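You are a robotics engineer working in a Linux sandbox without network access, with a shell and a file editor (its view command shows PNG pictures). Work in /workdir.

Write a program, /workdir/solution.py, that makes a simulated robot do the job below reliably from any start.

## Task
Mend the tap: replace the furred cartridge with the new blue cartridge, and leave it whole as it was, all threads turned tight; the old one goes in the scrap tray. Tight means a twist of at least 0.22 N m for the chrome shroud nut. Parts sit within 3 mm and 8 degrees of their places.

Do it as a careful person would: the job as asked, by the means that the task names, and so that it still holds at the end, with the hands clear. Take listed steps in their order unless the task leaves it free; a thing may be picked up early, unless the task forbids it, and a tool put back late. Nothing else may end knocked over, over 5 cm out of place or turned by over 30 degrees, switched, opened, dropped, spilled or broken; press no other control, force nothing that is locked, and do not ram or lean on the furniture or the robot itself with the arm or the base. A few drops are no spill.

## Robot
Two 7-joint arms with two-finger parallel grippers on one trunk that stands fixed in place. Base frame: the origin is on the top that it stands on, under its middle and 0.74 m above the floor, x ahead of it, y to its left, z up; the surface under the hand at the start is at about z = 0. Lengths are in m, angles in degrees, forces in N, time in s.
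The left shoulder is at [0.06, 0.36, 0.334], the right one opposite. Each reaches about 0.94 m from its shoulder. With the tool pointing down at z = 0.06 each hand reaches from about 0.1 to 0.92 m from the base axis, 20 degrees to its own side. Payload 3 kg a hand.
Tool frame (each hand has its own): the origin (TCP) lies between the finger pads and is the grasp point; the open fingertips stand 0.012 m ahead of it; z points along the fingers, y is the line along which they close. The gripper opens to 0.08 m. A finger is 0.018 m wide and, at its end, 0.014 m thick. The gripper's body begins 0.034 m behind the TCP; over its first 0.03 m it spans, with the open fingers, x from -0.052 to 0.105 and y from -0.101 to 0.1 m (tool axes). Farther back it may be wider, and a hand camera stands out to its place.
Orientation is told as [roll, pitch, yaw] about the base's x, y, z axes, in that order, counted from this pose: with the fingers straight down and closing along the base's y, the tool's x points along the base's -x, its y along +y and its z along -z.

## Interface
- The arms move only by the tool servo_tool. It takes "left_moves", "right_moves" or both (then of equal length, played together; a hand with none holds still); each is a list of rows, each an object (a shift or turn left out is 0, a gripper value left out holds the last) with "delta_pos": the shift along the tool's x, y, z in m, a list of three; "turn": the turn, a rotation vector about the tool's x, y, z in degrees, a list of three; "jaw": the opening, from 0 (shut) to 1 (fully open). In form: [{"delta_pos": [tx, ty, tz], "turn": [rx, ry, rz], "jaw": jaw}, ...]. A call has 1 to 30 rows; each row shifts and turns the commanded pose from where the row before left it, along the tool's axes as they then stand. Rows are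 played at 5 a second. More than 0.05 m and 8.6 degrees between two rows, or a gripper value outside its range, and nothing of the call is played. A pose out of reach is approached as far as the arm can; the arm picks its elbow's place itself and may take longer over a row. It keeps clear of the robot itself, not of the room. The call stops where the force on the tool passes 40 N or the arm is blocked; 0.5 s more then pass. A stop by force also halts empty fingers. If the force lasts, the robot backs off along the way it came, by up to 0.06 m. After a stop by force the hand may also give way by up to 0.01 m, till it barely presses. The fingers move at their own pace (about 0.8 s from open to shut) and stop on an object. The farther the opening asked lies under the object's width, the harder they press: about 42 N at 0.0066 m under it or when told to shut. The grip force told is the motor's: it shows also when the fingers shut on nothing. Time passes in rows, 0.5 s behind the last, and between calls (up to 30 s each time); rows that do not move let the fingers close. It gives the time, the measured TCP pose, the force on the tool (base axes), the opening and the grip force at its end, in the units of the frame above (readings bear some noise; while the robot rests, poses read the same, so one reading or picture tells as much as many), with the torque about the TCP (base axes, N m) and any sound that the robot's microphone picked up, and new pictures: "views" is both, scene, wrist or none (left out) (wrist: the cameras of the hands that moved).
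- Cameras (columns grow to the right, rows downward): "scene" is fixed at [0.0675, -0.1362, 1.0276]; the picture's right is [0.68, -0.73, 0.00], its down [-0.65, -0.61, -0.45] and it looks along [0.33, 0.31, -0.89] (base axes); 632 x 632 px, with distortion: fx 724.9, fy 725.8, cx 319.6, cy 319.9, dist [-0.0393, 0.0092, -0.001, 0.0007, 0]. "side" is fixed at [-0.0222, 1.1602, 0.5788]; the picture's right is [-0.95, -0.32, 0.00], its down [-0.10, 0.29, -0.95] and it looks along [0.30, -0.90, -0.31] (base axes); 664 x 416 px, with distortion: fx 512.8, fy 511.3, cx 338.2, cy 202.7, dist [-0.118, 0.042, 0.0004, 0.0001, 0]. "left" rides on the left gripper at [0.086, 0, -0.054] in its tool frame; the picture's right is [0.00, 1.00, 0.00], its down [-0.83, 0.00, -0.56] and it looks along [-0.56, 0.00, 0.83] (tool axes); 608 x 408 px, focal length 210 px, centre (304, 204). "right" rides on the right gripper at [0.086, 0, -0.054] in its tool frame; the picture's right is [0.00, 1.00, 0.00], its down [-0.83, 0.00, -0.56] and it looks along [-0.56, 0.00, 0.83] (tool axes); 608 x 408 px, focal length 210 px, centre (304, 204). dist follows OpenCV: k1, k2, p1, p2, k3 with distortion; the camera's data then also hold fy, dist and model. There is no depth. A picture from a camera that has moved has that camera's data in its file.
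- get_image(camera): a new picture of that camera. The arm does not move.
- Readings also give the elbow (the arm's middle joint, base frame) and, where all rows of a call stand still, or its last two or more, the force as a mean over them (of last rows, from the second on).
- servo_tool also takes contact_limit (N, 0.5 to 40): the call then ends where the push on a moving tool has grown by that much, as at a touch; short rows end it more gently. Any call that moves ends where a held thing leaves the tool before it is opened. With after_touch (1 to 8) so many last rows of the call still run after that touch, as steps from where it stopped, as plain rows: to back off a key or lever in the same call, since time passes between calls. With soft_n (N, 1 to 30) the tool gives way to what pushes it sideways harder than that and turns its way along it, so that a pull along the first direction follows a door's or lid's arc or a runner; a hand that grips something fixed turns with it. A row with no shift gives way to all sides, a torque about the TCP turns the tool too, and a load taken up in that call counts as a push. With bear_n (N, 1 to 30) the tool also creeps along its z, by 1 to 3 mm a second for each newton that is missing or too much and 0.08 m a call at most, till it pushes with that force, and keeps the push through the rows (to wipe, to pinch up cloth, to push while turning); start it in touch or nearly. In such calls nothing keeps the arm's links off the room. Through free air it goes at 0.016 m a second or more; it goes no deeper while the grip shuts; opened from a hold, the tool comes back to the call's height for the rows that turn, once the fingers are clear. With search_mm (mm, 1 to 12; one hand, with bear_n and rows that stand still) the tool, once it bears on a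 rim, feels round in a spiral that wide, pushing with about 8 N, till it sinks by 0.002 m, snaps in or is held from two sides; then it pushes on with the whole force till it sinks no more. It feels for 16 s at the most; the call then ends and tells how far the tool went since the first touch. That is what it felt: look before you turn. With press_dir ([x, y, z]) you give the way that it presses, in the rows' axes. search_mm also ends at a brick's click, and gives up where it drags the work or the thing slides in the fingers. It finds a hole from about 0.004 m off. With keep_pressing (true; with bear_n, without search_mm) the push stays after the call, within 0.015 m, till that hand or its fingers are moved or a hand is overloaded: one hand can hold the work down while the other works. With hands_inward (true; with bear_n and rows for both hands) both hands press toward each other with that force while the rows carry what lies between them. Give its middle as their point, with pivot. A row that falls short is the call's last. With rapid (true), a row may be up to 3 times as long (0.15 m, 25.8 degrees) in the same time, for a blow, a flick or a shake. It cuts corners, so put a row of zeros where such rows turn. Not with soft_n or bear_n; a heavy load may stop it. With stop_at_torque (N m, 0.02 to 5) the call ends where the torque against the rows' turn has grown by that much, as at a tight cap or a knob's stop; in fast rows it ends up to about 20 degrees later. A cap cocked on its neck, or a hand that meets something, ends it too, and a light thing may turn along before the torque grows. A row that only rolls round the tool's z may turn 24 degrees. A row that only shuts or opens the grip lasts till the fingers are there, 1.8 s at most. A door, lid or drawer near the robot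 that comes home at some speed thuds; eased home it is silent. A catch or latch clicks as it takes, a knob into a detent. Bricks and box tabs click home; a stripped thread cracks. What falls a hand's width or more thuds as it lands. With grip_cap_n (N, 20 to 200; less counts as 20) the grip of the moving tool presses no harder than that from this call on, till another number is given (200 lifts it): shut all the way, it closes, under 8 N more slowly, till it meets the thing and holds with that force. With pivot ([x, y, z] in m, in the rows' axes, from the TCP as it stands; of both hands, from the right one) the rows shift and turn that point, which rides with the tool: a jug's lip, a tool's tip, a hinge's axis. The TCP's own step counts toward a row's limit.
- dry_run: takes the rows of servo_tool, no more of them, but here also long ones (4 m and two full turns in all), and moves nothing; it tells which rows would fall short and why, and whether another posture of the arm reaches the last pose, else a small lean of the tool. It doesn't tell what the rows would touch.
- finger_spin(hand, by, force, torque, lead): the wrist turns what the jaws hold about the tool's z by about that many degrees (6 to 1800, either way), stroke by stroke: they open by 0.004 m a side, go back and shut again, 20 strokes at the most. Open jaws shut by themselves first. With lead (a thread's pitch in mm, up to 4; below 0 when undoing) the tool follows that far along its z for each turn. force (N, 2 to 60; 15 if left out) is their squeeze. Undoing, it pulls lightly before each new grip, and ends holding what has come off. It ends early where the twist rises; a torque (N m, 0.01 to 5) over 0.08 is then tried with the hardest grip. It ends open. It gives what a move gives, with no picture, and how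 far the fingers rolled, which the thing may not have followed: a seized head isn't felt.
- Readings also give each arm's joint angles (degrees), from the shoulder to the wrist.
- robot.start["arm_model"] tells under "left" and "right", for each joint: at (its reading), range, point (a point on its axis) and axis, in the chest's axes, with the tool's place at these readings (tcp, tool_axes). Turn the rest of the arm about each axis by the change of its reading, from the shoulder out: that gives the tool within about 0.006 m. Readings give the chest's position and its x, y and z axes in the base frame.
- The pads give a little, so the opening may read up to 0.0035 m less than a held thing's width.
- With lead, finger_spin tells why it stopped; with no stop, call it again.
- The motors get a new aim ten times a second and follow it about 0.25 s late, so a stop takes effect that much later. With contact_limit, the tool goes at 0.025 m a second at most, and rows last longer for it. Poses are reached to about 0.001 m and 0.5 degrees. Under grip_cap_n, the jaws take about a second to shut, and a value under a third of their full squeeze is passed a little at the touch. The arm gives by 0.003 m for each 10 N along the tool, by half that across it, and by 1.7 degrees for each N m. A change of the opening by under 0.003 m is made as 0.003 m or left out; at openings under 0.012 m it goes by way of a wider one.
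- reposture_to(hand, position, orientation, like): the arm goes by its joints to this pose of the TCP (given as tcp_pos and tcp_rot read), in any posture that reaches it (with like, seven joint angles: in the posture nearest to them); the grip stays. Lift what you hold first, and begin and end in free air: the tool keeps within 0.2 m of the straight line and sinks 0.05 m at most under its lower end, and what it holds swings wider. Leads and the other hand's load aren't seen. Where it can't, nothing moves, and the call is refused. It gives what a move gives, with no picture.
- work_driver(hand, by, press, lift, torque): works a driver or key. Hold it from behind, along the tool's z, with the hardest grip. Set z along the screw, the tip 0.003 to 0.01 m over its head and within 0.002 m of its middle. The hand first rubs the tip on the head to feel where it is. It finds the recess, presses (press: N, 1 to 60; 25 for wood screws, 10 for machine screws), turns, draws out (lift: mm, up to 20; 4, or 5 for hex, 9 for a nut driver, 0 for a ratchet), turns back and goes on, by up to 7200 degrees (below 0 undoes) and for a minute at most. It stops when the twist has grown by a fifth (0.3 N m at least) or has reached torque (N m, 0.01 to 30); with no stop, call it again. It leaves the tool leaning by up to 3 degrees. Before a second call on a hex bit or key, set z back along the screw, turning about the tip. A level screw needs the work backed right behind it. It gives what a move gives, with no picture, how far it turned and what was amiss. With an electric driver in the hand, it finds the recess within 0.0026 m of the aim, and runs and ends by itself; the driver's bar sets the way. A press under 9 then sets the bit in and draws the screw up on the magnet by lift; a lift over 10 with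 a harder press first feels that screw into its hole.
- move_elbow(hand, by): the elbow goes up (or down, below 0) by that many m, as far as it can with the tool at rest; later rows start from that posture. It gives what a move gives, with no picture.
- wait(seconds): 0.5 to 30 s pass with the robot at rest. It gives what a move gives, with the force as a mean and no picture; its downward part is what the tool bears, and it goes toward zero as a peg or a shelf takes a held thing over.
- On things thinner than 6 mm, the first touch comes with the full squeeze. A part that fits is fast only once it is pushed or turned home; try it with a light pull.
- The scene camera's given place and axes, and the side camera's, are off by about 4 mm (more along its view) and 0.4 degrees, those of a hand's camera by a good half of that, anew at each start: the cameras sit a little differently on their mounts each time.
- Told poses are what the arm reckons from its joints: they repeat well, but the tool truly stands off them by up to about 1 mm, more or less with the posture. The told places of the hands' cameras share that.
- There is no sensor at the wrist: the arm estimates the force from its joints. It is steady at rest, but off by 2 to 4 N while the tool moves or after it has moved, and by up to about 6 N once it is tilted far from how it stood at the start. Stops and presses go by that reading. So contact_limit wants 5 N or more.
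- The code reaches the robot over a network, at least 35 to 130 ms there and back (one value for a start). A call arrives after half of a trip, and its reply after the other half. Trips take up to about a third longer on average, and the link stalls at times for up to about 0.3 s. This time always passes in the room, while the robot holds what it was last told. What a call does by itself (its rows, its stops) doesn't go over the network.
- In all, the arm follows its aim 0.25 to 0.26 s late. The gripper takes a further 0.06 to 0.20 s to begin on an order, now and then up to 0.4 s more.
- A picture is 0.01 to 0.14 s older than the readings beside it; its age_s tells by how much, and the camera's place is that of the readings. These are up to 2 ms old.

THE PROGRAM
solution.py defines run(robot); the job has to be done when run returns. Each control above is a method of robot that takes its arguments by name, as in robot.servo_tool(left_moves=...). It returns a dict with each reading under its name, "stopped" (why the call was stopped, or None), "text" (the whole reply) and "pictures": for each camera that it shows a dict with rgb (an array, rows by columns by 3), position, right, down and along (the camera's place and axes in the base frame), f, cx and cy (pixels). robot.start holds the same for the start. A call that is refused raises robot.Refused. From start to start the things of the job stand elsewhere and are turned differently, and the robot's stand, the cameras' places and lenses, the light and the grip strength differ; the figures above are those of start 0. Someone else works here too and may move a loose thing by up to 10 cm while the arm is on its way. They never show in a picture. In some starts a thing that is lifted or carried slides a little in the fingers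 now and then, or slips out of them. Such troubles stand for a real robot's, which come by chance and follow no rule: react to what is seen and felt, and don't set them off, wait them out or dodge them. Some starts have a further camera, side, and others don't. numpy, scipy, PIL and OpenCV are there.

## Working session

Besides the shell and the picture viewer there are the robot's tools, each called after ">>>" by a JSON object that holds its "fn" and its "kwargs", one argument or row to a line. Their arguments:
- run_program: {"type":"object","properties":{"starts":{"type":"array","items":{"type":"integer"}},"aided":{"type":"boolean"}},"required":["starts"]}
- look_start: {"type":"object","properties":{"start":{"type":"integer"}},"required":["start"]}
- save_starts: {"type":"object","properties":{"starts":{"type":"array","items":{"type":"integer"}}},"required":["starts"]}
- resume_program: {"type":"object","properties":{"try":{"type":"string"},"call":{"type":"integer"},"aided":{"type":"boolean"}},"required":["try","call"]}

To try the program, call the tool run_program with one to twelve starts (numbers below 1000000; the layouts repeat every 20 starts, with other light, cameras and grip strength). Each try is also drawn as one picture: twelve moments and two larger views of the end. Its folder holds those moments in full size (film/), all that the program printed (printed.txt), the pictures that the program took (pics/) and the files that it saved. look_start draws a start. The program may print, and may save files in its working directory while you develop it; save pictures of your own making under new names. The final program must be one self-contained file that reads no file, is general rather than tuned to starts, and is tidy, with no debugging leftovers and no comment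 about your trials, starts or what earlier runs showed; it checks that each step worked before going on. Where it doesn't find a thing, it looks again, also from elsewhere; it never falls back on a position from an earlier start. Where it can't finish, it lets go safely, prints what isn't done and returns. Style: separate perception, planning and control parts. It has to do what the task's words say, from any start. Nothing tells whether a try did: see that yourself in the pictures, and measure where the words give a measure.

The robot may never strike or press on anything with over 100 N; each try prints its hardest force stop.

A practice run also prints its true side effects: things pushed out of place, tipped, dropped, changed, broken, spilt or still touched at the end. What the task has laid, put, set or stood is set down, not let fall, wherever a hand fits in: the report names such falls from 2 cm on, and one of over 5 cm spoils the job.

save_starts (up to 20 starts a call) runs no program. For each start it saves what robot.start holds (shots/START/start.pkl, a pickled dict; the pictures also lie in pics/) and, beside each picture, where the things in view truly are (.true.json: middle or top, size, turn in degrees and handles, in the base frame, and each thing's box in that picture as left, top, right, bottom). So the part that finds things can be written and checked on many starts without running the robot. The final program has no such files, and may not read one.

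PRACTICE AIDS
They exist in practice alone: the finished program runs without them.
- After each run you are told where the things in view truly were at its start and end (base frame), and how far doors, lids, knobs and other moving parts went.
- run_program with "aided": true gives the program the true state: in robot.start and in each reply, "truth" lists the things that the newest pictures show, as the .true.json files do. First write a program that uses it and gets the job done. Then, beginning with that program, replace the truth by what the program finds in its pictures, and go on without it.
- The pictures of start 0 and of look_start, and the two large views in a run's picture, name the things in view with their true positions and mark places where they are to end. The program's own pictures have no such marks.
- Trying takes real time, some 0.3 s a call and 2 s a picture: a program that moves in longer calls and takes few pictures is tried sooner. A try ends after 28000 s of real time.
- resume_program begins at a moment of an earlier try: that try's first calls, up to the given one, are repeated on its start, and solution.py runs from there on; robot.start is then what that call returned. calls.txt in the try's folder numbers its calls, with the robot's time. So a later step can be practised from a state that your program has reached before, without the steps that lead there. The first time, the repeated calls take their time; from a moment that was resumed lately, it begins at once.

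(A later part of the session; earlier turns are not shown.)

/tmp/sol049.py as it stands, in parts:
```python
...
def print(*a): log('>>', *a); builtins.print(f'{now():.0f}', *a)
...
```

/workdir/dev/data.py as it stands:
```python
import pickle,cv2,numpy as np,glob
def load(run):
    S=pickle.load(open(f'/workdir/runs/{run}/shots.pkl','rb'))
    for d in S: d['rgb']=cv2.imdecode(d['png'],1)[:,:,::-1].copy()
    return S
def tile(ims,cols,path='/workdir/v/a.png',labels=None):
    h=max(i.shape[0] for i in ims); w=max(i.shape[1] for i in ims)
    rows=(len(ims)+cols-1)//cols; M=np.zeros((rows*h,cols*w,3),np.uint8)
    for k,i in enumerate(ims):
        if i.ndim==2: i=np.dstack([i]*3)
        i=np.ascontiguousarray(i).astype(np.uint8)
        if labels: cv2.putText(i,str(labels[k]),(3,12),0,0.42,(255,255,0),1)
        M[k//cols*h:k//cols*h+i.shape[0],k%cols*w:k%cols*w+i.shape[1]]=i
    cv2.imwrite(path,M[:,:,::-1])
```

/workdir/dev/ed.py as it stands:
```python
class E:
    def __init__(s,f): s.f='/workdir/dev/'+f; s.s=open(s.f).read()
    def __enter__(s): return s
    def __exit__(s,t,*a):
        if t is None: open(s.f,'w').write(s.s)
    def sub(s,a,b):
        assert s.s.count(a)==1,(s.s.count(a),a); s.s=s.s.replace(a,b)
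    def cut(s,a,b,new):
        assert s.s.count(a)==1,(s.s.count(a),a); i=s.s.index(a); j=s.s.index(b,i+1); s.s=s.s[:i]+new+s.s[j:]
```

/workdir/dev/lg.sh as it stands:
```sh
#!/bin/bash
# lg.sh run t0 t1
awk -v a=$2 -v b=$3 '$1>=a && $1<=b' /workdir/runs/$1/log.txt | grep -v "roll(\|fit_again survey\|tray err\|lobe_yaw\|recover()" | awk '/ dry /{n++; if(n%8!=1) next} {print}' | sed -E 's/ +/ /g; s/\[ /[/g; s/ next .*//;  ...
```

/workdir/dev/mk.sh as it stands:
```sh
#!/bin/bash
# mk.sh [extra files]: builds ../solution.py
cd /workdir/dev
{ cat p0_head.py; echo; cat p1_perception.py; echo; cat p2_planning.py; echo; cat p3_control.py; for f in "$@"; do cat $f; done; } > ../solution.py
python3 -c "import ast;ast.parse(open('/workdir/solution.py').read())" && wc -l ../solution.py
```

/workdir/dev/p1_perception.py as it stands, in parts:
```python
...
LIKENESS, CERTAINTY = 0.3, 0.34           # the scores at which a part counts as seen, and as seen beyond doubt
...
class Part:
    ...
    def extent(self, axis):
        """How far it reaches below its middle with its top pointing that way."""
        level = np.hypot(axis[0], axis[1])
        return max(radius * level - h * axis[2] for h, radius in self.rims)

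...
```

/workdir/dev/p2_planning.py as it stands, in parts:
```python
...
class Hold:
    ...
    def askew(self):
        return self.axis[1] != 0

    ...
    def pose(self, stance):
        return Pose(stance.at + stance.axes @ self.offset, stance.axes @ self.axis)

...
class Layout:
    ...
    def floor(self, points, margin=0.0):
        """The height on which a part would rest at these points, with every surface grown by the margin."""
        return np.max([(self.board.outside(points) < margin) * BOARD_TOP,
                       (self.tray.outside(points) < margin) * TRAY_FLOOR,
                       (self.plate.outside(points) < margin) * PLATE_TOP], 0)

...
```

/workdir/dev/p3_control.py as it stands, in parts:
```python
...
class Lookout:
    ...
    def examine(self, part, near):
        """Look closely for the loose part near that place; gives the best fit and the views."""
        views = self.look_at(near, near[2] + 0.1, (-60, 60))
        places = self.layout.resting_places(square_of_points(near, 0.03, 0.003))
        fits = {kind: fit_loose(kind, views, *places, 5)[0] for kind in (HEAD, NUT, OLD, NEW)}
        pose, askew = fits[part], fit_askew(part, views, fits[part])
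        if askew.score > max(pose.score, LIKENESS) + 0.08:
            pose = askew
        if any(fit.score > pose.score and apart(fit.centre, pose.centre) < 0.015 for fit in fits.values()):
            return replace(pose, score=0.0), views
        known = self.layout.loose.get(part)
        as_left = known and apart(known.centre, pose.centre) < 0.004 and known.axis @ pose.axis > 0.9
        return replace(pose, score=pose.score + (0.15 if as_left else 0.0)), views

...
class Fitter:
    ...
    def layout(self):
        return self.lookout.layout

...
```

>>> {"fn": "run_program", "kwargs": {
  "starts": [76,77,78,79,80,81,82,83,84,85,86,87],
  "aided": true
}}

```text
start 76: the program ran to its end; ended at 616 s after 334 calls; force stops 0; side effects: none; picture: runs/053_start76/film.png
truly, at the start (base frame, m): blue cartridge middle [0.24, 0.168, 0.042], turned -143.0 degrees; chrome shroud nut middle [0.385, 0.12, 0.104], turned -90.0 degrees; white tap head middle [0.385, 0.12, 0.137], turned -90.0 degrees; scrap top [0.38, 0.292, 0.016], turned -85.0 degrees; pillar tap leaflet middle [0.608, 0.212, 0.133], turned -88.0 degrees; pillar tap body middle [0.357, 0.12, 0.057], turned -90.0 degrees; yellow t-shirt middle [0.437, -0.145, 0.022], its own corners (two of the hem, then the upper outer ends) [[0.386, -0.168, 0.003], [0.441, -0.139, 0.002], [0.469, -0.207, 0.001], [0.393, -0.03, 0.002]], the middle of its top edge [0.482, -0.11, 0.002], 22% lying open; scrap tray middle [0.38, 0.292, 0.023], turned -85.0 degrees; tap parts board middle [0.355, 0.215, 0.006], turned -90.0 degrees
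truly, at the end (base frame, m): blue cartridge middle [0.385, 0.121, 0.108], turned -158.0 degrees; chrome shroud nut middle [0.385, 0.12, 0.104], turned 154.0 degrees; white tap head middle [0.385, 0.12, 0.137], turned -92.0 degrees; furred cartridge middle [0.379, 0.292, 0.046], turned -82.0 degrees; scrap top [0.38, 0.292, 0.016], turned -86.0 degrees; scrap tray middle [0.38, 0.292, 0.023], turned -86.0 degrees; tap parts board middle [0.355, 0.215, 0.006], turned -90.0 degrees; pillar tap leaflet middle [0.608, 0.212, 0.133], turned -88.0 degrees; pillar tap body middle [0.357, 0.12, 0.057], turned -90.0 degrees
616 The tap is mended.

start 77: the program ran to its end; ended at 716 s after 380 calls; force stops 0; side effects: none; picture: runs/053_start77/film.png
truly, at the start (base frame, m): blue cartridge middle [0.285, 0.075, 0.042], turned -4.0 degrees; chrome shroud nut middle [0.385, -0.03, 0.104], turned -90.0 degrees; white tap head middle [0.385, -0.03, 0.137], turned -90.0 degrees; scrap top [0.415, 0.175, 0.016], turned -90.0 degrees; pillar tap leaflet middle [0.605, 0.09, 0.133], turned -90.0 degrees; east sash window middle [1.015, -0.05, 0.552], slid to 0.0 (shut 0.0, open 0.45); scrap tray middle [0.415, 0.175, 0.023], turned -90.0 degrees
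truly, at the end (base frame, m): blue cartridge middle [0.385, -0.029, 0.108], turned -17.0 degrees; chrome shroud nut middle [0.385, -0.029, 0.104], turned -3.0 degrees; white tap head middle [0.385, -0.029, 0.137], turned 1.0 degrees; furred cartridge middle [0.415, 0.174, 0.046], turned -79.0 degrees; scrap top [0.415, 0.175, 0.016], turned -90.0 degrees; scrap tray middle [0.415, 0.175, 0.023], turned -90.0 degrees; tap parts board middle [0.355, 0.065, 0.006], turned -90.0 degrees; pillar tap leaflet middle [0.605, 0.09, 0.133], turned -90.0 degrees; pillar tap body middle [0.357, -0.029, 0.057], turned -90.0 degrees
truly, parts that move: east sash window slides from 0 (shut) to 450 (open) mm: 0 at the start, 0 to 0 on the way, 0 at the end; radiator bleed knob turns from 0 (shut) to 180 (open) degrees: -0 at the start, -0 to -0 on the way, -0 at the end
108 Trying again: the head slipped out of the fingers.
716 The tap is mended.

start 78: the program ran to its end; ended at 757 s after 420 calls; force stops 0; side effects: none; picture: runs/053_start78/film.png
truly, at the start (base frame, m): blue cartridge middle [0.186, 0.09, 0.014], turned -87.0 degrees; chrome shroud nut middle [0.385, -0.03, 0.104], turned -90.0 degrees; white tap head middle [0.385, -0.03, 0.137], turned -90.0 degrees; scrap top [0.393, 0.141, 0.016], turned -138.0 degrees; pillar tap leaflet middle [0.613, 0.099, 0.133], turned -92.0 degrees; scrap tray middle [0.393, 0.141, 0.023], turned -138.0 degrees; yellow t-shirt middle [0.437, -0.295, 0.022], its own corners (two of the hem, then the upper outer ends) [[0.386, -0.318, 0.003], [0.441, -0.289, 0.002], [0.469, -0.357, 0.001], [0.393, -0.18, 0.002]], the middle of its top edge [0.482, -0.26, 0.002], 22% lying open; pillar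 tap body middle [0.357, -0.03, 0.057], turned -90.0 degrees; tap parts board middle [0.355, 0.065, 0.006], turned -90.0 degrees
truly, at the end (base frame, m): blue cartridge middle [0.386, -0.029, 0.108], turned 38.0 degrees; chrome shroud nut middle [0.386, -0.03, 0.104], turned 0.0 degrees; white tap head middle [0.386, -0.03, 0.137], turned -89.0 degrees; furred cartridge middle [0.394, 0.14, 0.046], turned -87.0 degrees; scrap top [0.393, 0.141, 0.016], turned -138.0 degrees; scrap tray middle [0.393, 0.141, 0.023], turned -138.0 degrees; tap parts board middle [0.355, 0.065, 0.006], turned -90.0 degrees; pillar tap body middle [0.358, -0.03, 0.057], turned -90.0 degrees; pillar tap leaflet middle [0.613, 0.099, 0.133], turned -92.0 degrees
599 Trying again: the head isn't where it was.
757 The tap is mended.

start 79: the program ran to its end; ended at 655 s after 357 calls; force stops 0; side effects: none; picture: runs/053_start79/film.png
truly, at the start (base frame, m): blue cartridge middle [0.182, 0.223, 0.042], turned -3.0 degrees; chrome shroud nut middle [0.335, 0.12, 0.104], turned -90.0 degrees; white tap head middle [0.335, 0.12, 0.137], turned -90.0 degrees; scrap top [0.365, 0.325, 0.016], turned -90.0 degrees; pillar tap leaflet middle [0.563, 0.234, 0.133], turned -87.0 degrees; pillar tap body middle [0.307, 0.12, 0.057], turned -90.0 degrees; yellow t-shirt middle [0.387, -0.145, 0.022], its own corners (two of the hem, then the upper outer ends) [[0.336, -0.168, 0.003], [0.391, -0.139, 0.002], [0.419, -0.207, 0.001], [0.343, -0.03, 0.002]], the middle of its top edge [0.432, -0.11, 0.002], 22% lying open; tap parts board middle [0.305, 0.215, 0.006], turned -90.0 degrees; scrap tray middle [0.365, 0.325, 0.023], turned -90.0 degrees
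truly, at the end (base frame, m): blue cartridge middle [0.332, 0.123, 0.108], turned -11.0 degrees; chrome shroud nut middle [0.332, 0.123, 0.104], turned 49.0 degrees; white tap head middle [0.332, 0.123, 0.137], turned -91.0 degrees; furred cartridge middle [0.364, 0.326, 0.046], turned -84.0 degrees; scrap top [0.365, 0.325, 0.016], turned -90.0 degrees; scrap tray middle [0.365, 0.325, 0.023], turned -90.0 degrees; tap parts board middle [0.305, 0.215, 0.006], turned -90.0 degrees; pillar tap leaflet middle [0.563, 0.234, 0.133], turned -87.0 degrees; pillar tap body middle [0.304, 0.122, 0.057], turned -88.0 degrees
truly, parts that move: radiator bleed knob turns from 0 (shut) to 180 (open) degrees: -0 at the start, -0 to -0 on the way, -0 at the end
655 The tap is mended.

start 80: the program ran to its end; ended at 629 s after 336 calls; force stops 0; side effects: none; picture: runs/053_start80/film.png
truly, at the start (base frame, m): blue cartridge middle [0.259, 0.135, 0.042], turned -175.0 degrees; chrome shroud nut middle [0.385, -0.03, 0.104], turned -90.0 degrees; white tap head middle [0.385, -0.03, 0.137], turned -90.0 degrees; scrap top [0.403, 0.132, 0.016], turned 150.0 degrees; yellow t-shirt middle [0.437, -0.295, 0.022], its own corners (two of the hem, then the upper outer ends) [[0.386, -0.318, 0.003], [0.441, -0.289, 0.002], [0.469, -0.357, 0.001], [0.393, -0.18, 0.002]], the middle of its top edge [0.482, -0.26, 0.002], 22% lying open; pillar tap leaflet middle [0.613, 0.029, 0.133], turned -92.0 degrees
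truly, at the end (base frame, m): blue cartridge middle [0.386, -0.03, 0.108], turned 162.0 degrees; chrome shroud nut middle [0.386, -0.029, 0.104], turned -2.0 degrees; white tap head middle [0.386, -0.029, 0.137], turned -89.0 degrees; furred cartridge middle [0.404, 0.133, 0.046], turned -80.0 degrees; scrap top [0.403, 0.132, 0.016], turned 150.0 degrees; scrap tray middle [0.403, 0.132, 0.023], turned 150.0 degrees; tap parts board middle [0.355, 0.065, 0.006], turned -90.0 degrees; pillar tap body middle [0.358, -0.029, 0.057], turned -90.0 degrees; pillar tap leaflet middle [0.613, 0.029, 0.133], turned -92.0 degrees
truly, parts that move: radiator bleed knob turns from 0 (shut) to 180 (open) degrees: -0 at the start, -0 to -0 on the way, -0 at the end
629 The tap is mended.

start 81: the program ran to its end; ended at 635 s after 335 calls; force stops 0; side effects: none; picture: runs/053_start81/film.png
truly, at the start (base frame, m): blue cartridge middle [0.305, 0.202, 0.042], turned -149.0 degrees; chrome shroud nut middle [0.385, -0.03, 0.104], turned -90.0 degrees; white tap head middle [0.385, -0.03, 0.137], turned -90.0 degrees; scrap top [0.415, 0.175, 0.016], turned -90.0 degrees; yellow t-shirt middle [0.437, -0.295, 0.022], its own corners (two of the hem, then the upper outer ends) [[0.386, -0.318, 0.003], [0.441, -0.289, 0.002], [0.469, -0.357, 0.001], [0.393, -0.18, 0.002]], the middle of its top edge [0.482, -0.26, 0.002], 22% lying open; pillar tap leaflet middle [0.614, 0.073, 0.133], turned -91.0 degrees; scrap tray middle [0.415, 0.175, 0.023], turned -90.0 degrees; pillar tap body middle [0.357, -0.03, 0.057], turned -90.0 degrees
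truly, at the end (base frame, m): blue cartridge middle [0.386, -0.03, 0.108], turned -170.0 degrees; chrome shroud nut middle [0.385, -0.03, 0.104], turned 0.0 degrees; white tap head middle [0.385, -0.03, 0.137], turned -90.0 degrees; furred cartridge middle [0.414, 0.176, 0.046], turned -79.0 degrees; scrap top [0.415, 0.175, 0.016], turned -90.0 degrees; scrap tray middle [0.415, 0.175, 0.023], turned -90.0 degrees; pillar tap leaflet middle [0.614, 0.073, 0.133], turned -91.0 degrees; tap parts board middle [0.355, 0.065, 0.006], turned -90.0 degrees; pillar tap body middle [0.358, -0.03, 0.057], turned -90.0 degrees
635 The tap is mended.

start 82: the program ran to its end; ended at 661 s after 397 calls; force stops 0; side effects: none; picture: runs/053_start82/film.png
truly, at the start (base frame, m): blue cartridge middle [0.236, 0.041, 0.042], turned 125.0 degrees; chrome shroud nut middle [0.385, -0.03, 0.104], turned -90.0 degrees; white tap head middle [0.385, -0.03, 0.137], turned -90.0 degrees; scrap top [0.358, 0.155, 0.016], turned 70.0 degrees; pillar tap leaflet middle [0.614, 0.086, 0.133], turned -91.0 degrees; scrap tray middle [0.358, 0.155, 0.023], turned 70.0 degrees; yellow t-shirt middle [0.437, -0.295, 0.022], its own corners (two of the hem, then the upper outer ends) [[0.386, -0.318, 0.003], [0.441, -0.289, 0.002], [0.469, -0.357, 0.001], [0.393, -0.18, 0.002]], the middle of its top edge [0.482, -0.26, 0.002], 22% lying open; tap parts board middle [0.355, 0.065, 0.006], turned -90.0 degrees; pillar tap body middle [0.357, -0.03, 0.057], turned -90.0 degrees
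truly, at the end (base frame, m): blue cartridge middle [0.386, -0.029, 0.108], turned 103.0 degrees; chrome shroud nut middle [0.386, -0.029, 0.104], turned 0.0 degrees; white tap head middle [0.386, -0.029, 0.137], turned -89.0 degrees; furred cartridge middle [0.358, 0.155, 0.046], turned -75.0 degrees; scrap top [0.358, 0.155, 0.016], turned 70.0 degrees; scrap tray middle [0.358, 0.155, 0.023], turned 70.0 degrees; tap parts board middle [0.355, 0.065, 0.006], turned -90.0 degrees; pillar tap body middle [0.358, -0.029, 0.057], turned -90.0 degrees; pillar tap leaflet middle [0.614, 0.086, 0.133], turned -91.0 degrees
661 The tap is mended.

start 83: the program ran to its end; ended at 617 s after 337 calls; force stops 0; side effects: none; picture: runs/053_start83/film.png
truly, at the start (base frame, m): blue cartridge middle [0.234, 0.164, 0.042], turned 159.0 degrees; chrome shroud nut middle [0.385, -0.03, 0.104], turned -90.0 degrees; white tap head middle [0.385, -0.03, 0.137], turned -90.0 degrees; scrap top [0.415, 0.175, 0.016], turned -90.0 degrees; pillar tap leaflet middle [0.608, 0.023, 0.133], turned -88.0 degrees; yellow t-shirt middle [0.437, -0.295, 0.022], its own corners (two of the hem, then the upper outer ends) [[0.386, -0.318, 0.003], [0.441, -0.289, 0.002], [0.469, -0.357, 0.001], [0.393, -0.18, 0.002]], the middle of its top edge [0.482, -0.26, 0.002], 22% lying open; scrap tray middle [0.415, 0.175, 0.023], turned -90.0 degrees; pillar tap body middle [0.357, -0.03, 0.057], turned -90.0 degrees
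truly, at the end (base frame, m): blue cartridge middle [0.385, -0.029, 0.108], turned 133.0 degrees; chrome shroud nut middle [0.385, -0.03, 0.104], turned 148.0 degrees; white tap head middle [0.385, -0.03, 0.137], turned -90.0 degrees; furred cartridge middle [0.416, 0.175, 0.046], turned -89.0 degrees; scrap top [0.415, 0.175, 0.016], turned -90.0 degrees; scrap tray middle [0.415, 0.175, 0.023], turned -90.0 degrees; tap parts board middle [0.355, 0.065, 0.006], turned -90.0 degrees; pillar tap body middle [0.357, -0.03, 0.057], turned -90.0 degrees; pillar tap leaflet middle [0.608, 0.023, 0.133], turned -88.0 degrees
truly, parts that move: east sash window slides from 0 (shut) to 450 (open) mm: 0 at the start, 0 to 0 on the way, 0 at the end; radiator bleed knob turns from 0 (shut) to 180 (open) degrees: -0 at the start, -0 to -0 on the way, -0 at the end
617 The tap is mended.

start 84: the program ran to its end; ended at 644 s after 337 calls; force stops 0; side effects: none; picture: runs/053_start84/film.png
truly, at the start (base frame, m): blue cartridge middle [0.255, 0.096, 0.042], turned 136.0 degrees; chrome shroud nut middle [0.385, -0.03, 0.104], turned -90.0 degrees; white tap head middle [0.385, -0.03, 0.137], turned -90.0 degrees; scrap top [0.343, 0.193, 0.016], turned -168.0 degrees; pillar tap leaflet middle [0.613, 0.124, 0.133], turned -90.0 degrees; yellow t-shirt middle [0.437, -0.295, 0.022], its own corners (two of the hem, then the upper outer ends) [[0.386, -0.318, 0.003], [0.441, -0.289, 0.002], [0.469, -0.357, 0.001], [0.393, -0.18, 0.002]], the middle of its top edge [0.482, -0.26, 0.002], 22% lying open; pillar tap body middle [0.357, -0.03, 0.057], turned -90.0 degrees
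truly, at the end (base frame, m): blue cartridge middle [0.386, -0.029, 0.108], turned 115.0 degrees; chrome shroud nut middle [0.386, -0.029, 0.104], turned -1.0 degrees; white tap head middle [0.386, -0.029, 0.137], turned -90.0 degrees; furred cartridge middle [0.344, 0.194, 0.046], turned -73.0 degrees; scrap top [0.343, 0.193, 0.016], turned -168.0 degrees; scrap tray middle [0.343, 0.193, 0.023], turned -168.0 degrees; tap parts board middle [0.355, 0.065, 0.006], turned -90.0 degrees; pillar tap body middle [0.358, -0.029, 0.057], turned -90.0 degrees; pillar tap leaflet middle [0.613, 0.124, 0.133], turned -90.0 degrees
644 The tap is mended.

start 85: the program ran to its end; ended at 976 s after 527 calls; force stops 0; side effects: none; picture: runs/053_start85/film.png
truly, at the start (base frame, m): blue cartridge middle [0.231, 0.11, 0.042], turned -49.0 degrees; chrome shroud nut middle [0.385, -0.03, 0.104], turned -90.0 degrees; white tap head middle [0.385, -0.03, 0.137], turned -90.0 degrees; scrap top [0.415, 0.175, 0.016], turned -90.0 degrees; pillar tap leaflet middle [0.609, 0.112, 0.133], turned -91.0 degrees; yellow t-shirt middle [0.437, -0.295, 0.022], its own corners (two of the hem, then the upper outer ends) [[0.386, -0.318, 0.003], [0.441, -0.289, 0.002], [0.469, -0.357, 0.001], [0.393, -0.18, 0.002]], the middle of its top edge [0.482, -0.26, 0.002], 22% lying open; scrap tray middle [0.415, 0.175, 0.023], turned -90.0 degrees
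truly, at the end (base frame, m): blue cartridge middle [0.386, -0.029, 0.108], turned -97.0 degrees; chrome shroud nut middle [0.386, -0.029, 0.104], turned 59.0 degrees; white tap head middle [0.386, -0.029, 0.137], turned -89.0 degrees; furred cartridge middle [0.416, 0.176, 0.046], turned -79.0 degrees; scrap top [0.415, 0.175, 0.016], turned -90.0 degrees; scrap tray middle [0.415, 0.175, 0.023], turned -90.0 degrees; tap parts board middle [0.355, 0.065, 0.006], turned -90.0 degrees; pillar tap leaflet middle [0.609, 0.112, 0.133], turned -91.0 degrees; pillar tap body middle [0.358, -0.029, 0.057], turned -90.0 degrees; green tea carton middle [0.49, 0.265, -0.151], turned -90.0 degrees; mini purple jam jar middle [0.325, 0.265, -0.161], turned -90.0 degrees
321 Trying again: the blue cartridge slipped out of the fingers.
385 Trying again: the blue cartridge slipped out of the fingers.
434 Trying again: the blue cartridge slipped out of the fingers.
618 Trying again: the shroud nut slipped out of the fingers.
976 The tap is mended.

start 86: the program ran to its end; ended at 665 s after 366 calls; force stops 0; side effects: none; picture: runs/053_start86/film.png
truly, at the start (base frame, m): blue cartridge middle [0.291, 0.144, 0.042], turned -144.0 degrees; chrome shroud nut middle [0.385, -0.03, 0.104], turned -90.0 degrees; white tap head middle [0.385, -0.03, 0.137], turned -90.0 degrees; scrap top [0.4, 0.131, 0.016], turned -98.0 degrees; pillar tap leaflet middle [0.608, 0.105, 0.133], turned -92.0 degrees; yellow t-shirt middle [0.437, -0.295, 0.022], its own corners (two of the hem, then the upper outer ends) [[0.386, -0.318, 0.003], [0.441, -0.289, 0.002], [0.469, -0.357, 0.001], [0.393, -0.18, 0.002]], the middle of its top edge [0.482,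 -0.26, 0.002], 22% lying open; scrap tray middle [0.4, 0.131, 0.023], turned -98.0 degrees
truly, at the end (base frame, m): blue cartridge middle [0.386, -0.029, 0.108], turned -164.0 degrees; chrome shroud nut middle [0.386, -0.03, 0.104], turned 29.0 degrees; white tap head middle [0.386, -0.03, 0.137], turned -89.0 degrees; furred cartridge middle [0.4, 0.131, 0.046], turned -80.0 degrees; scrap top [0.4, 0.131, 0.016], turned -98.0 degrees; scrap tray middle [0.4, 0.131, 0.023], turned -98.0 degrees; tap parts board middle [0.355, 0.065, 0.006], turned -90.0 degrees; pillar tap body middle [0.358, -0.03, 0.057], turned -90.0 degrees; pillar tap leaflet middle [0.608, 0.105, 0.133], turned -92.0 degrees
truly, parts that move: east sash window slides from 0 (shut) to 450 (open) mm: 0 at the start, 0 to 0 on the way, 0 at the end
357 Trying again: the fingers didn't get the shroud nut.
665 The tap is mended.

start 87: the program ran to its end; ended at 617 s after 335 calls; force stops 0; side effects: none; picture: runs/053_start87/film.png
truly, at the start (base frame, m): blue cartridge middle [0.227, 0.162, 0.042], turned 89.0 degrees; chrome shroud nut middle [0.385, -0.03, 0.104], turned -90.0 degrees; white tap head middle [0.385, -0.03, 0.137], turned -90.0 degrees; scrap top [0.415, 0.175, 0.016], turned -90.0 degrees; pillar tap body middle [0.357, -0.03, 0.057], turned -90.0 degrees; pillar tap leaflet middle [0.6, 0.11, 0.133], turned -89.0 degrees; yellow t-shirt middle [0.437, -0.295, 0.022], its own corners (two of the hem, then the upper outer ends) [[0.387, -0.318, 0.003], [0.441, -0.289, 0.002], [0.469, -0.357, 0.001], [0.393, -0.18, 0.002]], the middle of its top edge [0.482, -0.26, 0.002], 22% lying open; scrap tray middle [0.415, 0.175,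 0.023], turned -90.0 degrees; tap parts board middle [0.355, 0.065, 0.006], turned -90.0 degrees
truly, at the end (base frame, m): blue cartridge middle [0.385, -0.029, 0.108], turned 62.0 degrees; chrome shroud nut middle [0.385, -0.029, 0.104], turned 145.0 degrees; white tap head middle [0.385, -0.029, 0.137], turned -90.0 degrees; furred cartridge middle [0.415, 0.176, 0.046], turned -85.0 degrees; scrap top [0.415, 0.175, 0.016], turned -90.0 degrees; scrap tray middle [0.415, 0.175, 0.023], turned -90.0 degrees; tap parts board middle [0.355, 0.065, 0.006], turned -90.0 degrees; pillar tap leaflet middle [0.6, 0.11, 0.133], turned -89.0 degrees; pillar tap body middle [0.357, -0.029, 0.057], turned -90.0 degrees
617 The tap is mended.
```

```bash
cd /workdir/dev; F='examine \(head\|OLD\|NEW\)\|clings\|reposture'; ./lg.sh 053_start86 335 385 130 | grep -v "$F"; echo; ./py - <<'E'
from data import *
S=load('053_start79'); last=None
for d in S:
    x=d['truth'].get('pillar tap body')
    if x and (x['centre'],x['yaw'])!=last: last=(x['centre'],x['yaw']); print(d['t'],d['tag'][:30],last)
E
./lg.sh 053_start79 120 215 150 | grep -v "$F" | head -30; ./lg.sh 053_start79 400 560 150 | grep -v "$F" | head -40
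```

```text
 338.1 fit_on_tap sight_tap NEW at [385.4 -29. 108. ] lean 0 score 0.52 err [0.4 -0. 0. ] tilt 0 
 346.8 fit_loose examine NUT at [188. -40.7 14.5] lean 0 score 0.44 err [-0. 0.3 -0.5] tilt 0
 346.8 take_loose(NUT,.,.,<[188. -40.7 22. ] y165 t0>)
 352.3 fit_again take_loose NUT at [188.5 -40.8 14.5] lean 0 score 0.38 err [0.5 0.2 -0.5] tilt 0 
 352.3 fit_again take_loose NUT at [188.5 -40.8 14.5] lean 0 score 0.38 err [0.5 0.2 -0.5] tilt 0 
 352.3 fit_again take_loose NUT at [188.1 -40.7 14.5] lean 0 score 0.42 err [0.1 0.3 -0.5] tilt 0 
 357.1 >> Trying again: the fingers didn't get the NUT.
 362.8 put_on(NUT)
 372.4 fit_on_tap sight_tap NEW at [385.2 -29. 108. ] lean 0 score 0.50 err [0.2 0. 0. ] tilt 0 
 381.5 fit_loose examine NUT at [216. -32.6 24.5] lean 90 score 0.03 err [65. -49.6 9.5] tilt 0
 381.5 fit_askew examine NUT at [219.5 -35.2 28.5] lean 81 score 0.11 err [68.5 -52.2 13.5] tilt 0 

7.7 get_bearings()/survey() ([0.307, 0.12, 0.057], -90.0)
424.2 tighten()/sight_tap() ([0.303, 0.121, 0.057], -87.0)
555.5 put_on(head)/sight_tap() ([0.304, 0.121, 0.057], -88.0)
619.4 look_over()/sight_tap() ([0.304, 0.122, 0.057], -88.0)
 128.4 shut_on(head) -> . <[334.9 120.4 139. ] y105 t0> w 41.8 F [1.2 -2.3 -0.4]
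 128.4 note [334.2 120. 175. ] ['heard: pop']
 131.6 set_down(<[215. 58. 28.5] y105 t0>)
 138.5 feel_down(0.0285,0.0140) -> True <[214.8 58.2 28.7] y105 t0> w 41.8 F [0.6 -0.6 0.3]
 140.8 fit_again set_down head at [214.4 57.4 26.5] lean 0 score 0.63 err [-0.6 -0.6 -0.5] tilt 0 
 140.8 fit_again set_down head at [214.4 57.4 26.5] lean 0 score 0.63 err [-0.6 -0.6 -0.5] tilt 0 
 140.8 fit_again set_down head at [214.4 57.4 26.5] lean 0 score 0.63 err [-0.6 -0.6 -0.5] tilt 0 
 140.8 take_off(NUT)
 165.9 fit_on_tap sight_tap NUT at [334.5 120.3 104.5] lean 0 score 0.47 err [-0.5 0.3 0.5] tilt 0 
 165.9 take_from_tap(NUT,.,.)
 178.8 shut_on(NUT) -> . <[334.6 120.2 112.4] y15 t-0> w 48.2 F [2.2 0.5 -0.6]
 178.8 unscrew()
 188.6 shut_on(NUT) -> . <[335.3 120.4 113.7] y16 t0> w 48.2 F [2.9 -0.6 -0.6]
 199.0 shut_on(NUT) -> . <[334.8 120.3 113.3] y16 t-0> w 48.2 F [0. -0.4 -0.2]
 209.4 shut_on(NUT) -> . <[335.3 120.3 113.6] y17 t-0> w 48.2 F [0.4 -0.9 -1.1]
 409.2 feel_down(0.1162,0.0040) -> True <[334.7 120.9 113.2] y105 t-0> w 48.2 F [1.6 0.1 -1. ]
 420.0 feel_down(0.1310,0.0050) -> True <[334.9 120.4 136. ] y105 t-0> w 19.4 F [-0.6 -0.6 -0.4]
 420.0 touch_top() -> 0.0050 <[334.9 120.4 136. ] y105 t-0> w 19.4 F [-0.6 -0.6 -0.4]
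 420.0 tighten()
 430.8 fit_on_tap sight_tap NUT at [330.9 122.6 109. ] lean 0 score 0.40 err [-0.1 0.6 0. ] tilt 0 
 444.2 shut_on(NUT) -> . <[331.4 122.1 114.2] y198 t-0> w 48.2 F [1.8 -4.3 1.8]
 459.8 shut_on(NUT) -> . <[331.5 122.5 115.6] y198 t-0> w 48.2 F [0.7 2.6 -0.8]
 475.9 shut_on(NUT) -> . <[331.4 122.3 115.4] y197 t0> w 48.2 F [1.9 1.1 -1.2]
 488.8 shut_on(NUT) -> . <[331.7 122.7 115.3] y197 t0> w 48.2 F [2.5 0.2 -0.5]
 502.1 shut_on(NUT) -> . <[331.1 122.3 114.6] y197 t-0> w 48.2 F [1.4 -0.1 0.7]
 515.1 shut_on(NUT) -> . <[332.3 122.6 115.3] y196 t-0> w 47.9 F [1.6 0.4 -1.3]
 530.3 shut_on(NUT) -> . <[331.6 122.9 114.8] y196 t-0> w 48.2 F [2.8 0.3 -0.2]
 530.3 note [331.6 123. 114.8] ['stopped in row 3 (right hand): the torque grew by the amount asked; the commanded pose is now the measured one']
 533.0 wring(-0.1300) -> True <[331.6 123. 114.8] y187 t-0> w 48.2 F [2.9 -0.2 -0.2]
 537.6 shut_on(NUT) -> . <[331.6 123. 114.7] y187 t-0> w 47.9 F [1.9 -2.2 1.8]
 537.6 note [331.6 123. 114.7] ['stopped in row 2 (right hand): the torque grew by the amount asked; the commanded pose is now the measured one']
 540.0 wring(-0.0400) -> True <[331.5 123. 114.7] y184 t-0> w 48.2 F [2.2 -4.3 2.1]
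 551.3 feel_down(0.1310,0.0050) -> True <[331.5 123.4 131.3] y106 t-0> w 20.2 F [1.7 -0.1 -0.8]
 551.3 touch_top() -> 0.0003 <[331.5 123.4 131.3] y106 t-0> w 20.2 F [1.7 -0.1 -0.8]
 551.3 put_on(head)
```

```bash
cd /workdir/dev; awk '$1>=355 && $1<=432' ../runs/053_start79/log.txt | cut -c1-190 | sed -E 's/ +/ /g'; ./py - <<'E'
from data import *
S=load('053_start79')
for d in S:
    if 330<d['t']<432:
        x=d['truth']; print(d['t'],d['tag'][-25:],np.round(d['tcp']*1000),[(k[:6],v['centre']) for k,v in x.items() if k in('pillar tap body','blue cartridge','chrome shroud nut')])
E
```

```text
 355.1 feel_down(0.1159,0.0040) -> True <[334.1 120.3 115.7] y105 t-0> w 26.3 F [ 2.3 -0.4 -0.6] Tz 0.16
 364.7 feel_down(0.1260,0.0050) -> True <[334.4 121.7 126.4] y105 t0> w 20.2 F [-0.8 -1.5 -0.5] Tz 0.13
 364.7 touch_top() -> 0.0004 <[334.4 121.7 126.4] y105 t0> w 20.2 F [-0.8 -1.5 -0.5] Tz 0.13
 364.7 put_on(shroud nut)
 375.6 fit_on_tap sight_tap blue cartridge at [334.4 120.4 108. ] lean 0 score 0.47 err [-0.6 0.4 0. ] tilt 0 
 384.4 fit_loose examine shroud nut at [132.9 111.7 14.5] lean 0 score 0.31 err [-0.1 0.7 -0.5] tilt 0 next [(180, 0.23), (90, 0.2)] 
 384.4 fit_askew examine shroud nut at [131.9 112.4 11.7] lean 6 score 0.40 err [-1.1 1.4 -3.3] tilt 0 
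 384.4 lobe_yaw put_on shroud nut err 0.0 
 384.4 take_loose(shroud nut,.,.,<[132.7 112.5 19.2] y152 t0>)
 392.2 fit_again take_loose shroud nut at [131.7 111.5 11.7] lean 6 score 0.39 err [-1.3 0.5 -3.3] tilt 0 
 392.2 fit_again take_loose shroud nut at [131.7 111.5 11.7] lean 6 score 0.39 err [-1.3 0.5 -3.3] tilt 0 
 392.2 fit_again take_loose shroud nut at [131.8 112.1 11.7] lean 6 score 0.39 err [-1.2 1.1 -3.3] tilt 0 
 397.3 shut_on(shroud nut) -> . <[132.3 112.3 18.8] y152 t-0> w 48.2 F [0.5 0.7 1.2] Tz 0.19
 398.9 seat(105.3090)
 409.2 feel_down(0.1162,0.0040) -> True <[334.7 120.9 113.2] y105 t-0> w 48.2 F [ 1.6 0.1 -1. ] Tz -0.02
 420.0 feel_down(0.1310,0.0050) -> True <[334.9 120.4 136. ] y105 t-0> w 19.4 F [-0.6 -0.6 -0.4] Tz -0.02
 420.0 touch_top() -> 0.0050 <[334.9 120.4 136. ] y105 t-0> w 19.4 F [-0.6 -0.6 -0.4] Tz -0.02
 420.0 tighten()
 430.8 fit_on_tap sight_tap shroud nut at [330.9 122.6 109. ] lean 0 score 0.40 err [-0.1 0.6 0. ] tilt 0 
 430.8 lobe_yaw tighten shroud nut err 0.0 
334.4 examine(blue cartridge,.) [186.   6. 130.] [('blue c', [0.187, -0.014, 0.03]), ('chrome', [0.133, 0.111, 0.015]), ('pillar', [0.307, 0.12, 0.057])]
339.9 .6 -13.7  37.5] y115 t0>) [187. -14.  97.] [('blue c', [0.187, -0.014, 0.03]), ('chrome', [0.133, 0.111, 0.015]), ('pillar', [0.307, 0.12, 0.057])]
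368.9 n(shroud nut)/sight_tap() [353. 120. 200.] [('blue c', [0.335, 0.12, 0.108]), ('chrome', [0.133, 0.111, 0.015]), ('pillar', [0.307, 0.12, 0.057])]
375.6 n(shroud nut)/sight_tap() [314. 121. 200.] [('blue c', [0.335, 0.12, 0.108]), ('chrome', [0.133, 0.111, 0.015]), ('pillar', [0.307, 0.12, 0.057])]
379.1 ut)/examine(shroud nut,.) [115. 112. 114.] [('blue c', [0.335, 0.12, 0.108]), ('chrome', [0.133, 0.111, 0.015]), ('pillar', [0.307, 0.12, 0.057])]
384.4 ut)/examine(shroud nut,.) [135. 132. 114.] [('blue c', [0.335, 0.12, 0.108]), ('chrome', [0.133, 0.111, 0.015]), ('pillar', [0.307, 0.12, 0.057])]
392.2 .7 112.5  19.2] y152 t0>) [132. 112.  78.] [('blue c', [0.335, 0.12, 0.108]), ('chrome', [0.133, 0.111, 0.015]), ('pillar', [0.307, 0.12, 0.057])]
424.2 tighten()/sight_tap() [314. 120. 199.] [('blue c', [0.331, 0.122, 0.108]), ('chrome', [0.331, 0.122, 0.109]), ('pillar', [0.303, 0.121, 0.057])]
430.8 tighten()/sight_tap() [354. 121. 199.] [('blue c', [0.331, 0.122, 0.108]), ('chrome', [0.331, 0.122, 0.109]), ('pillar', [0.303, 0.121, 0.057])]
```

```bash
cd /workdir/dev; ./py - <<'E'
from ed import *
with E('p3_control.py') as e:
    e.sub('''        if askew.score > max(pose.score, LIKENESS) + 0.08:
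''','''        sunk = askew.centre[2] - part.extent(askew.axis) < self.layout.floor(askew.centre, -0.03) - 0.002
        if askew.score > max(pose.score, LIKENESS) + 0.08 and not sunk:
''')
E
grep -h "fit_askew" ../runs/05[0-3]*/log.txt ../runs/049*/log.txt | sed -E 's/ +/ /g' | awk '{for(i=1;i<=NF;i++) if($i=="score" && $(i+1)>0.38) print}' | cut -c1-130 | head -30; ./mk.sh wrap.py drop.py; cat drop.py | head -20
```

```text
 157.9 fit_askew examine head at [273.6 -97. 33.1] lean 84 score 0.67 err [-0.4 -0. 0.1] tilt 85 
 166.9 fit_askew examine head at [273.7 -96.7 32.7] lean 84 score 0.66 err [-0.3 0.3 -0.3] tilt 85 
 204.6 fit_askew examine head at [169.9 -52.1 20.7] lean 85 score 0.61 err [-1.1 -0.1 -0.3] tilt 85 
 243.7 fit_askew examine head at [147.7 111.4 20.3] lean 85 score 0.73 err [-0.3 0.4 -0.7] tilt 85 
 276.6 fit_askew examine head at [147.7 110.6 21.5] lean 84 score 0.63 err [-0.3 -0.4 0.5] tilt 85 
 285.7 fit_askew examine head at [147.7 110.6 21. ] lean 84 score 0.64 err [-0.3 -0.4 -0. ] tilt 85 
 290.5 fit_askew examine head at [188.3 48.8 21.2] lean 84 score 0.62 err [ 0.3 -0.2 0.2] tilt 85 
 586.5 fit_askew examine shroud nut at [496.5 78.2 34.1] lean 90 score 0.48 err [0.5 0.2 0.1] tilt 90 
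 688.0 fit_askew examine shroud nut at [501.2 91.5 30.3] lean 89 score 0.40 err [ 3.2 0.5 -1.7] tilt 90 
1127.8 fit_askew examine shroud nut at [237.4 -99.9 6. ] lean 86 score 0.39 err [-260.6 -190.9 -26. ] tilt 90 
1515.0 fit_askew examine shroud nut at [368.6 215.9 43.5] lean 83 score 0.40 err [-129.4 124.9 11.5] tilt 90 
1578.1 fit_askew examine shroud nut at [363.6 222.6 26.5] lean 87 score 0.40 err [-134.4 131.6 -5.5] tilt 90 
1696.5 fit_askew examine shroud nut at [362.6 222.9 25.5] lean 87 score 0.39 err [-135.4 131.9 -6.5] tilt 90 
 210.7 fit_askew examine head at [ 388.5 -188.9 16.8] lean 7 score 0.63 err [-0.5 0.1 -0.2] tilt 7 
 219.4 fit_askew examine head at [ 388.7 -188.6 16.4] lean 6 score 0.64 err [-0.3 0.4 -0.6] tilt 7 
 498.9 fit_askew examine shroud nut at [ 529.3 -284.6 19.9] lean 77 score 0.39 err [ 144.3 -254.6 -84.1] tilt 0 
 857.2 fit_askew examine shroud nut at [196. -22.5 25.8] lean 91 score 0.40 err [-0. 0.5 0.8] tilt 90 
 140.3 fit_askew examine head at [306.7 75.7 34.1] lean 85 score 0.67 err [0.7 0.7 1.1] tilt 85 
 149.2 fit_askew examine head at [306.7 75.9 34.5] lean 85 score 0.67 err [0.7 0.9 1.5] tilt 85 
 169.9 fit_askew examine head at [271. 91.1 28.5] lean 179 score 0.62 err [1. 0.1 1.5] tilt 180 
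 201.2 fit_askew examine head at [196.3 132.7 21.7] lean 85 score 0.64 err [0.3 0.7 0.7] tilt 85 
 152.9 fit_askew examine head at [345.8 -68.6 54.5] lean 84 score 0.56 err [-1.2 0.4 -0.5] tilt 85 
 468.2 fit_askew examine furred cartridge at [361.9 96.5 36.1] lean 71 score 0.57 err [-0.1 0.5 1.1] tilt 69 
 314.1 fit_askew examine furred cartridge at [448.5 212.6 27. ] lean 92 score 0.53 err [0.5 0.6 1. ] tilt 90 
 346.9 fit_askew examine furred cartridge at [411.9 307.5 32.1] lean 91 score 0.50 err [-0.1 0.5 2.1] tilt 90 
 458.7 fit_askew examine blue cartridge at [258.6 202.9 27.8] lean 90 score 0.56 err [-0.4 -0.1 1.8] tilt 90 
 763.1 fit_askew examine shroud nut at [361.7 161.2 59.1] lean 87 score 0.47 err [-0.3 1.2 0.1] tilt 90 
 795.9 fit_askew examine shroud nut at [179.3 116.6 16. ] lean 175 score 0.42 err [-0.7 0.6 1. ] tilt 180 
1564.3 fit_askew examine head at [266.3 70.5 28.2] lean 179 score 0.63 err [0.3 0.5 1.2] tilt 180 
1599.8 fit_askew examine head at [201.1 131.1 21.9] lean 84 score 0.66 err [0.1 0.1 0.9] tilt 85 
1716 ../solution.py
HAZARD, MOST = 0.03, 1
def inject(f):
    A = f.arm; rng = np.random.default_rng(int(abs(A.robot.start['right_tcp_pos'][0]) * 1e4 + np.asarray(A.robot.start['pictures']['right']['rgb']).sum() % 1000))
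    count = {}; servo = A.servo
    def lossy(rows, **k):
        key = A.hold and (A.hold.part.name, CTX[0])
        if key and count.get(key, 0) < MOST and not k:
            for i, row in enumerate(rows[:27]):
                if row and rng.random() < HAZARD:
                    count[key] = count.get(key, 0) + 1
                    hold, A.hold = A.hold, None
                    servo(rows[:i] + [dict(row, jaw=min(1, (2 * hold.part.radius + 0.01) / 0.08))] + rows[i + 1:i + 2])
                    log('DROP', key, show(A.stance)); servo([{}] * 3)
                    A.resync(); raise Mishap(f'INJECTED drop of the {hold.part.name}')
        return servo(rows, **k)
    A.servo = lossy
```

```bash
cd /workdir/dev; sed -i 's/self.layout.floor(askew.centre, -0.03) - 0.002/self.layout.floor(askew.centre, -0.03) - 0.0035/' p3_control.py; ./mk.sh wrap.py drop.py
```

```text
1716 ../solution.py
```

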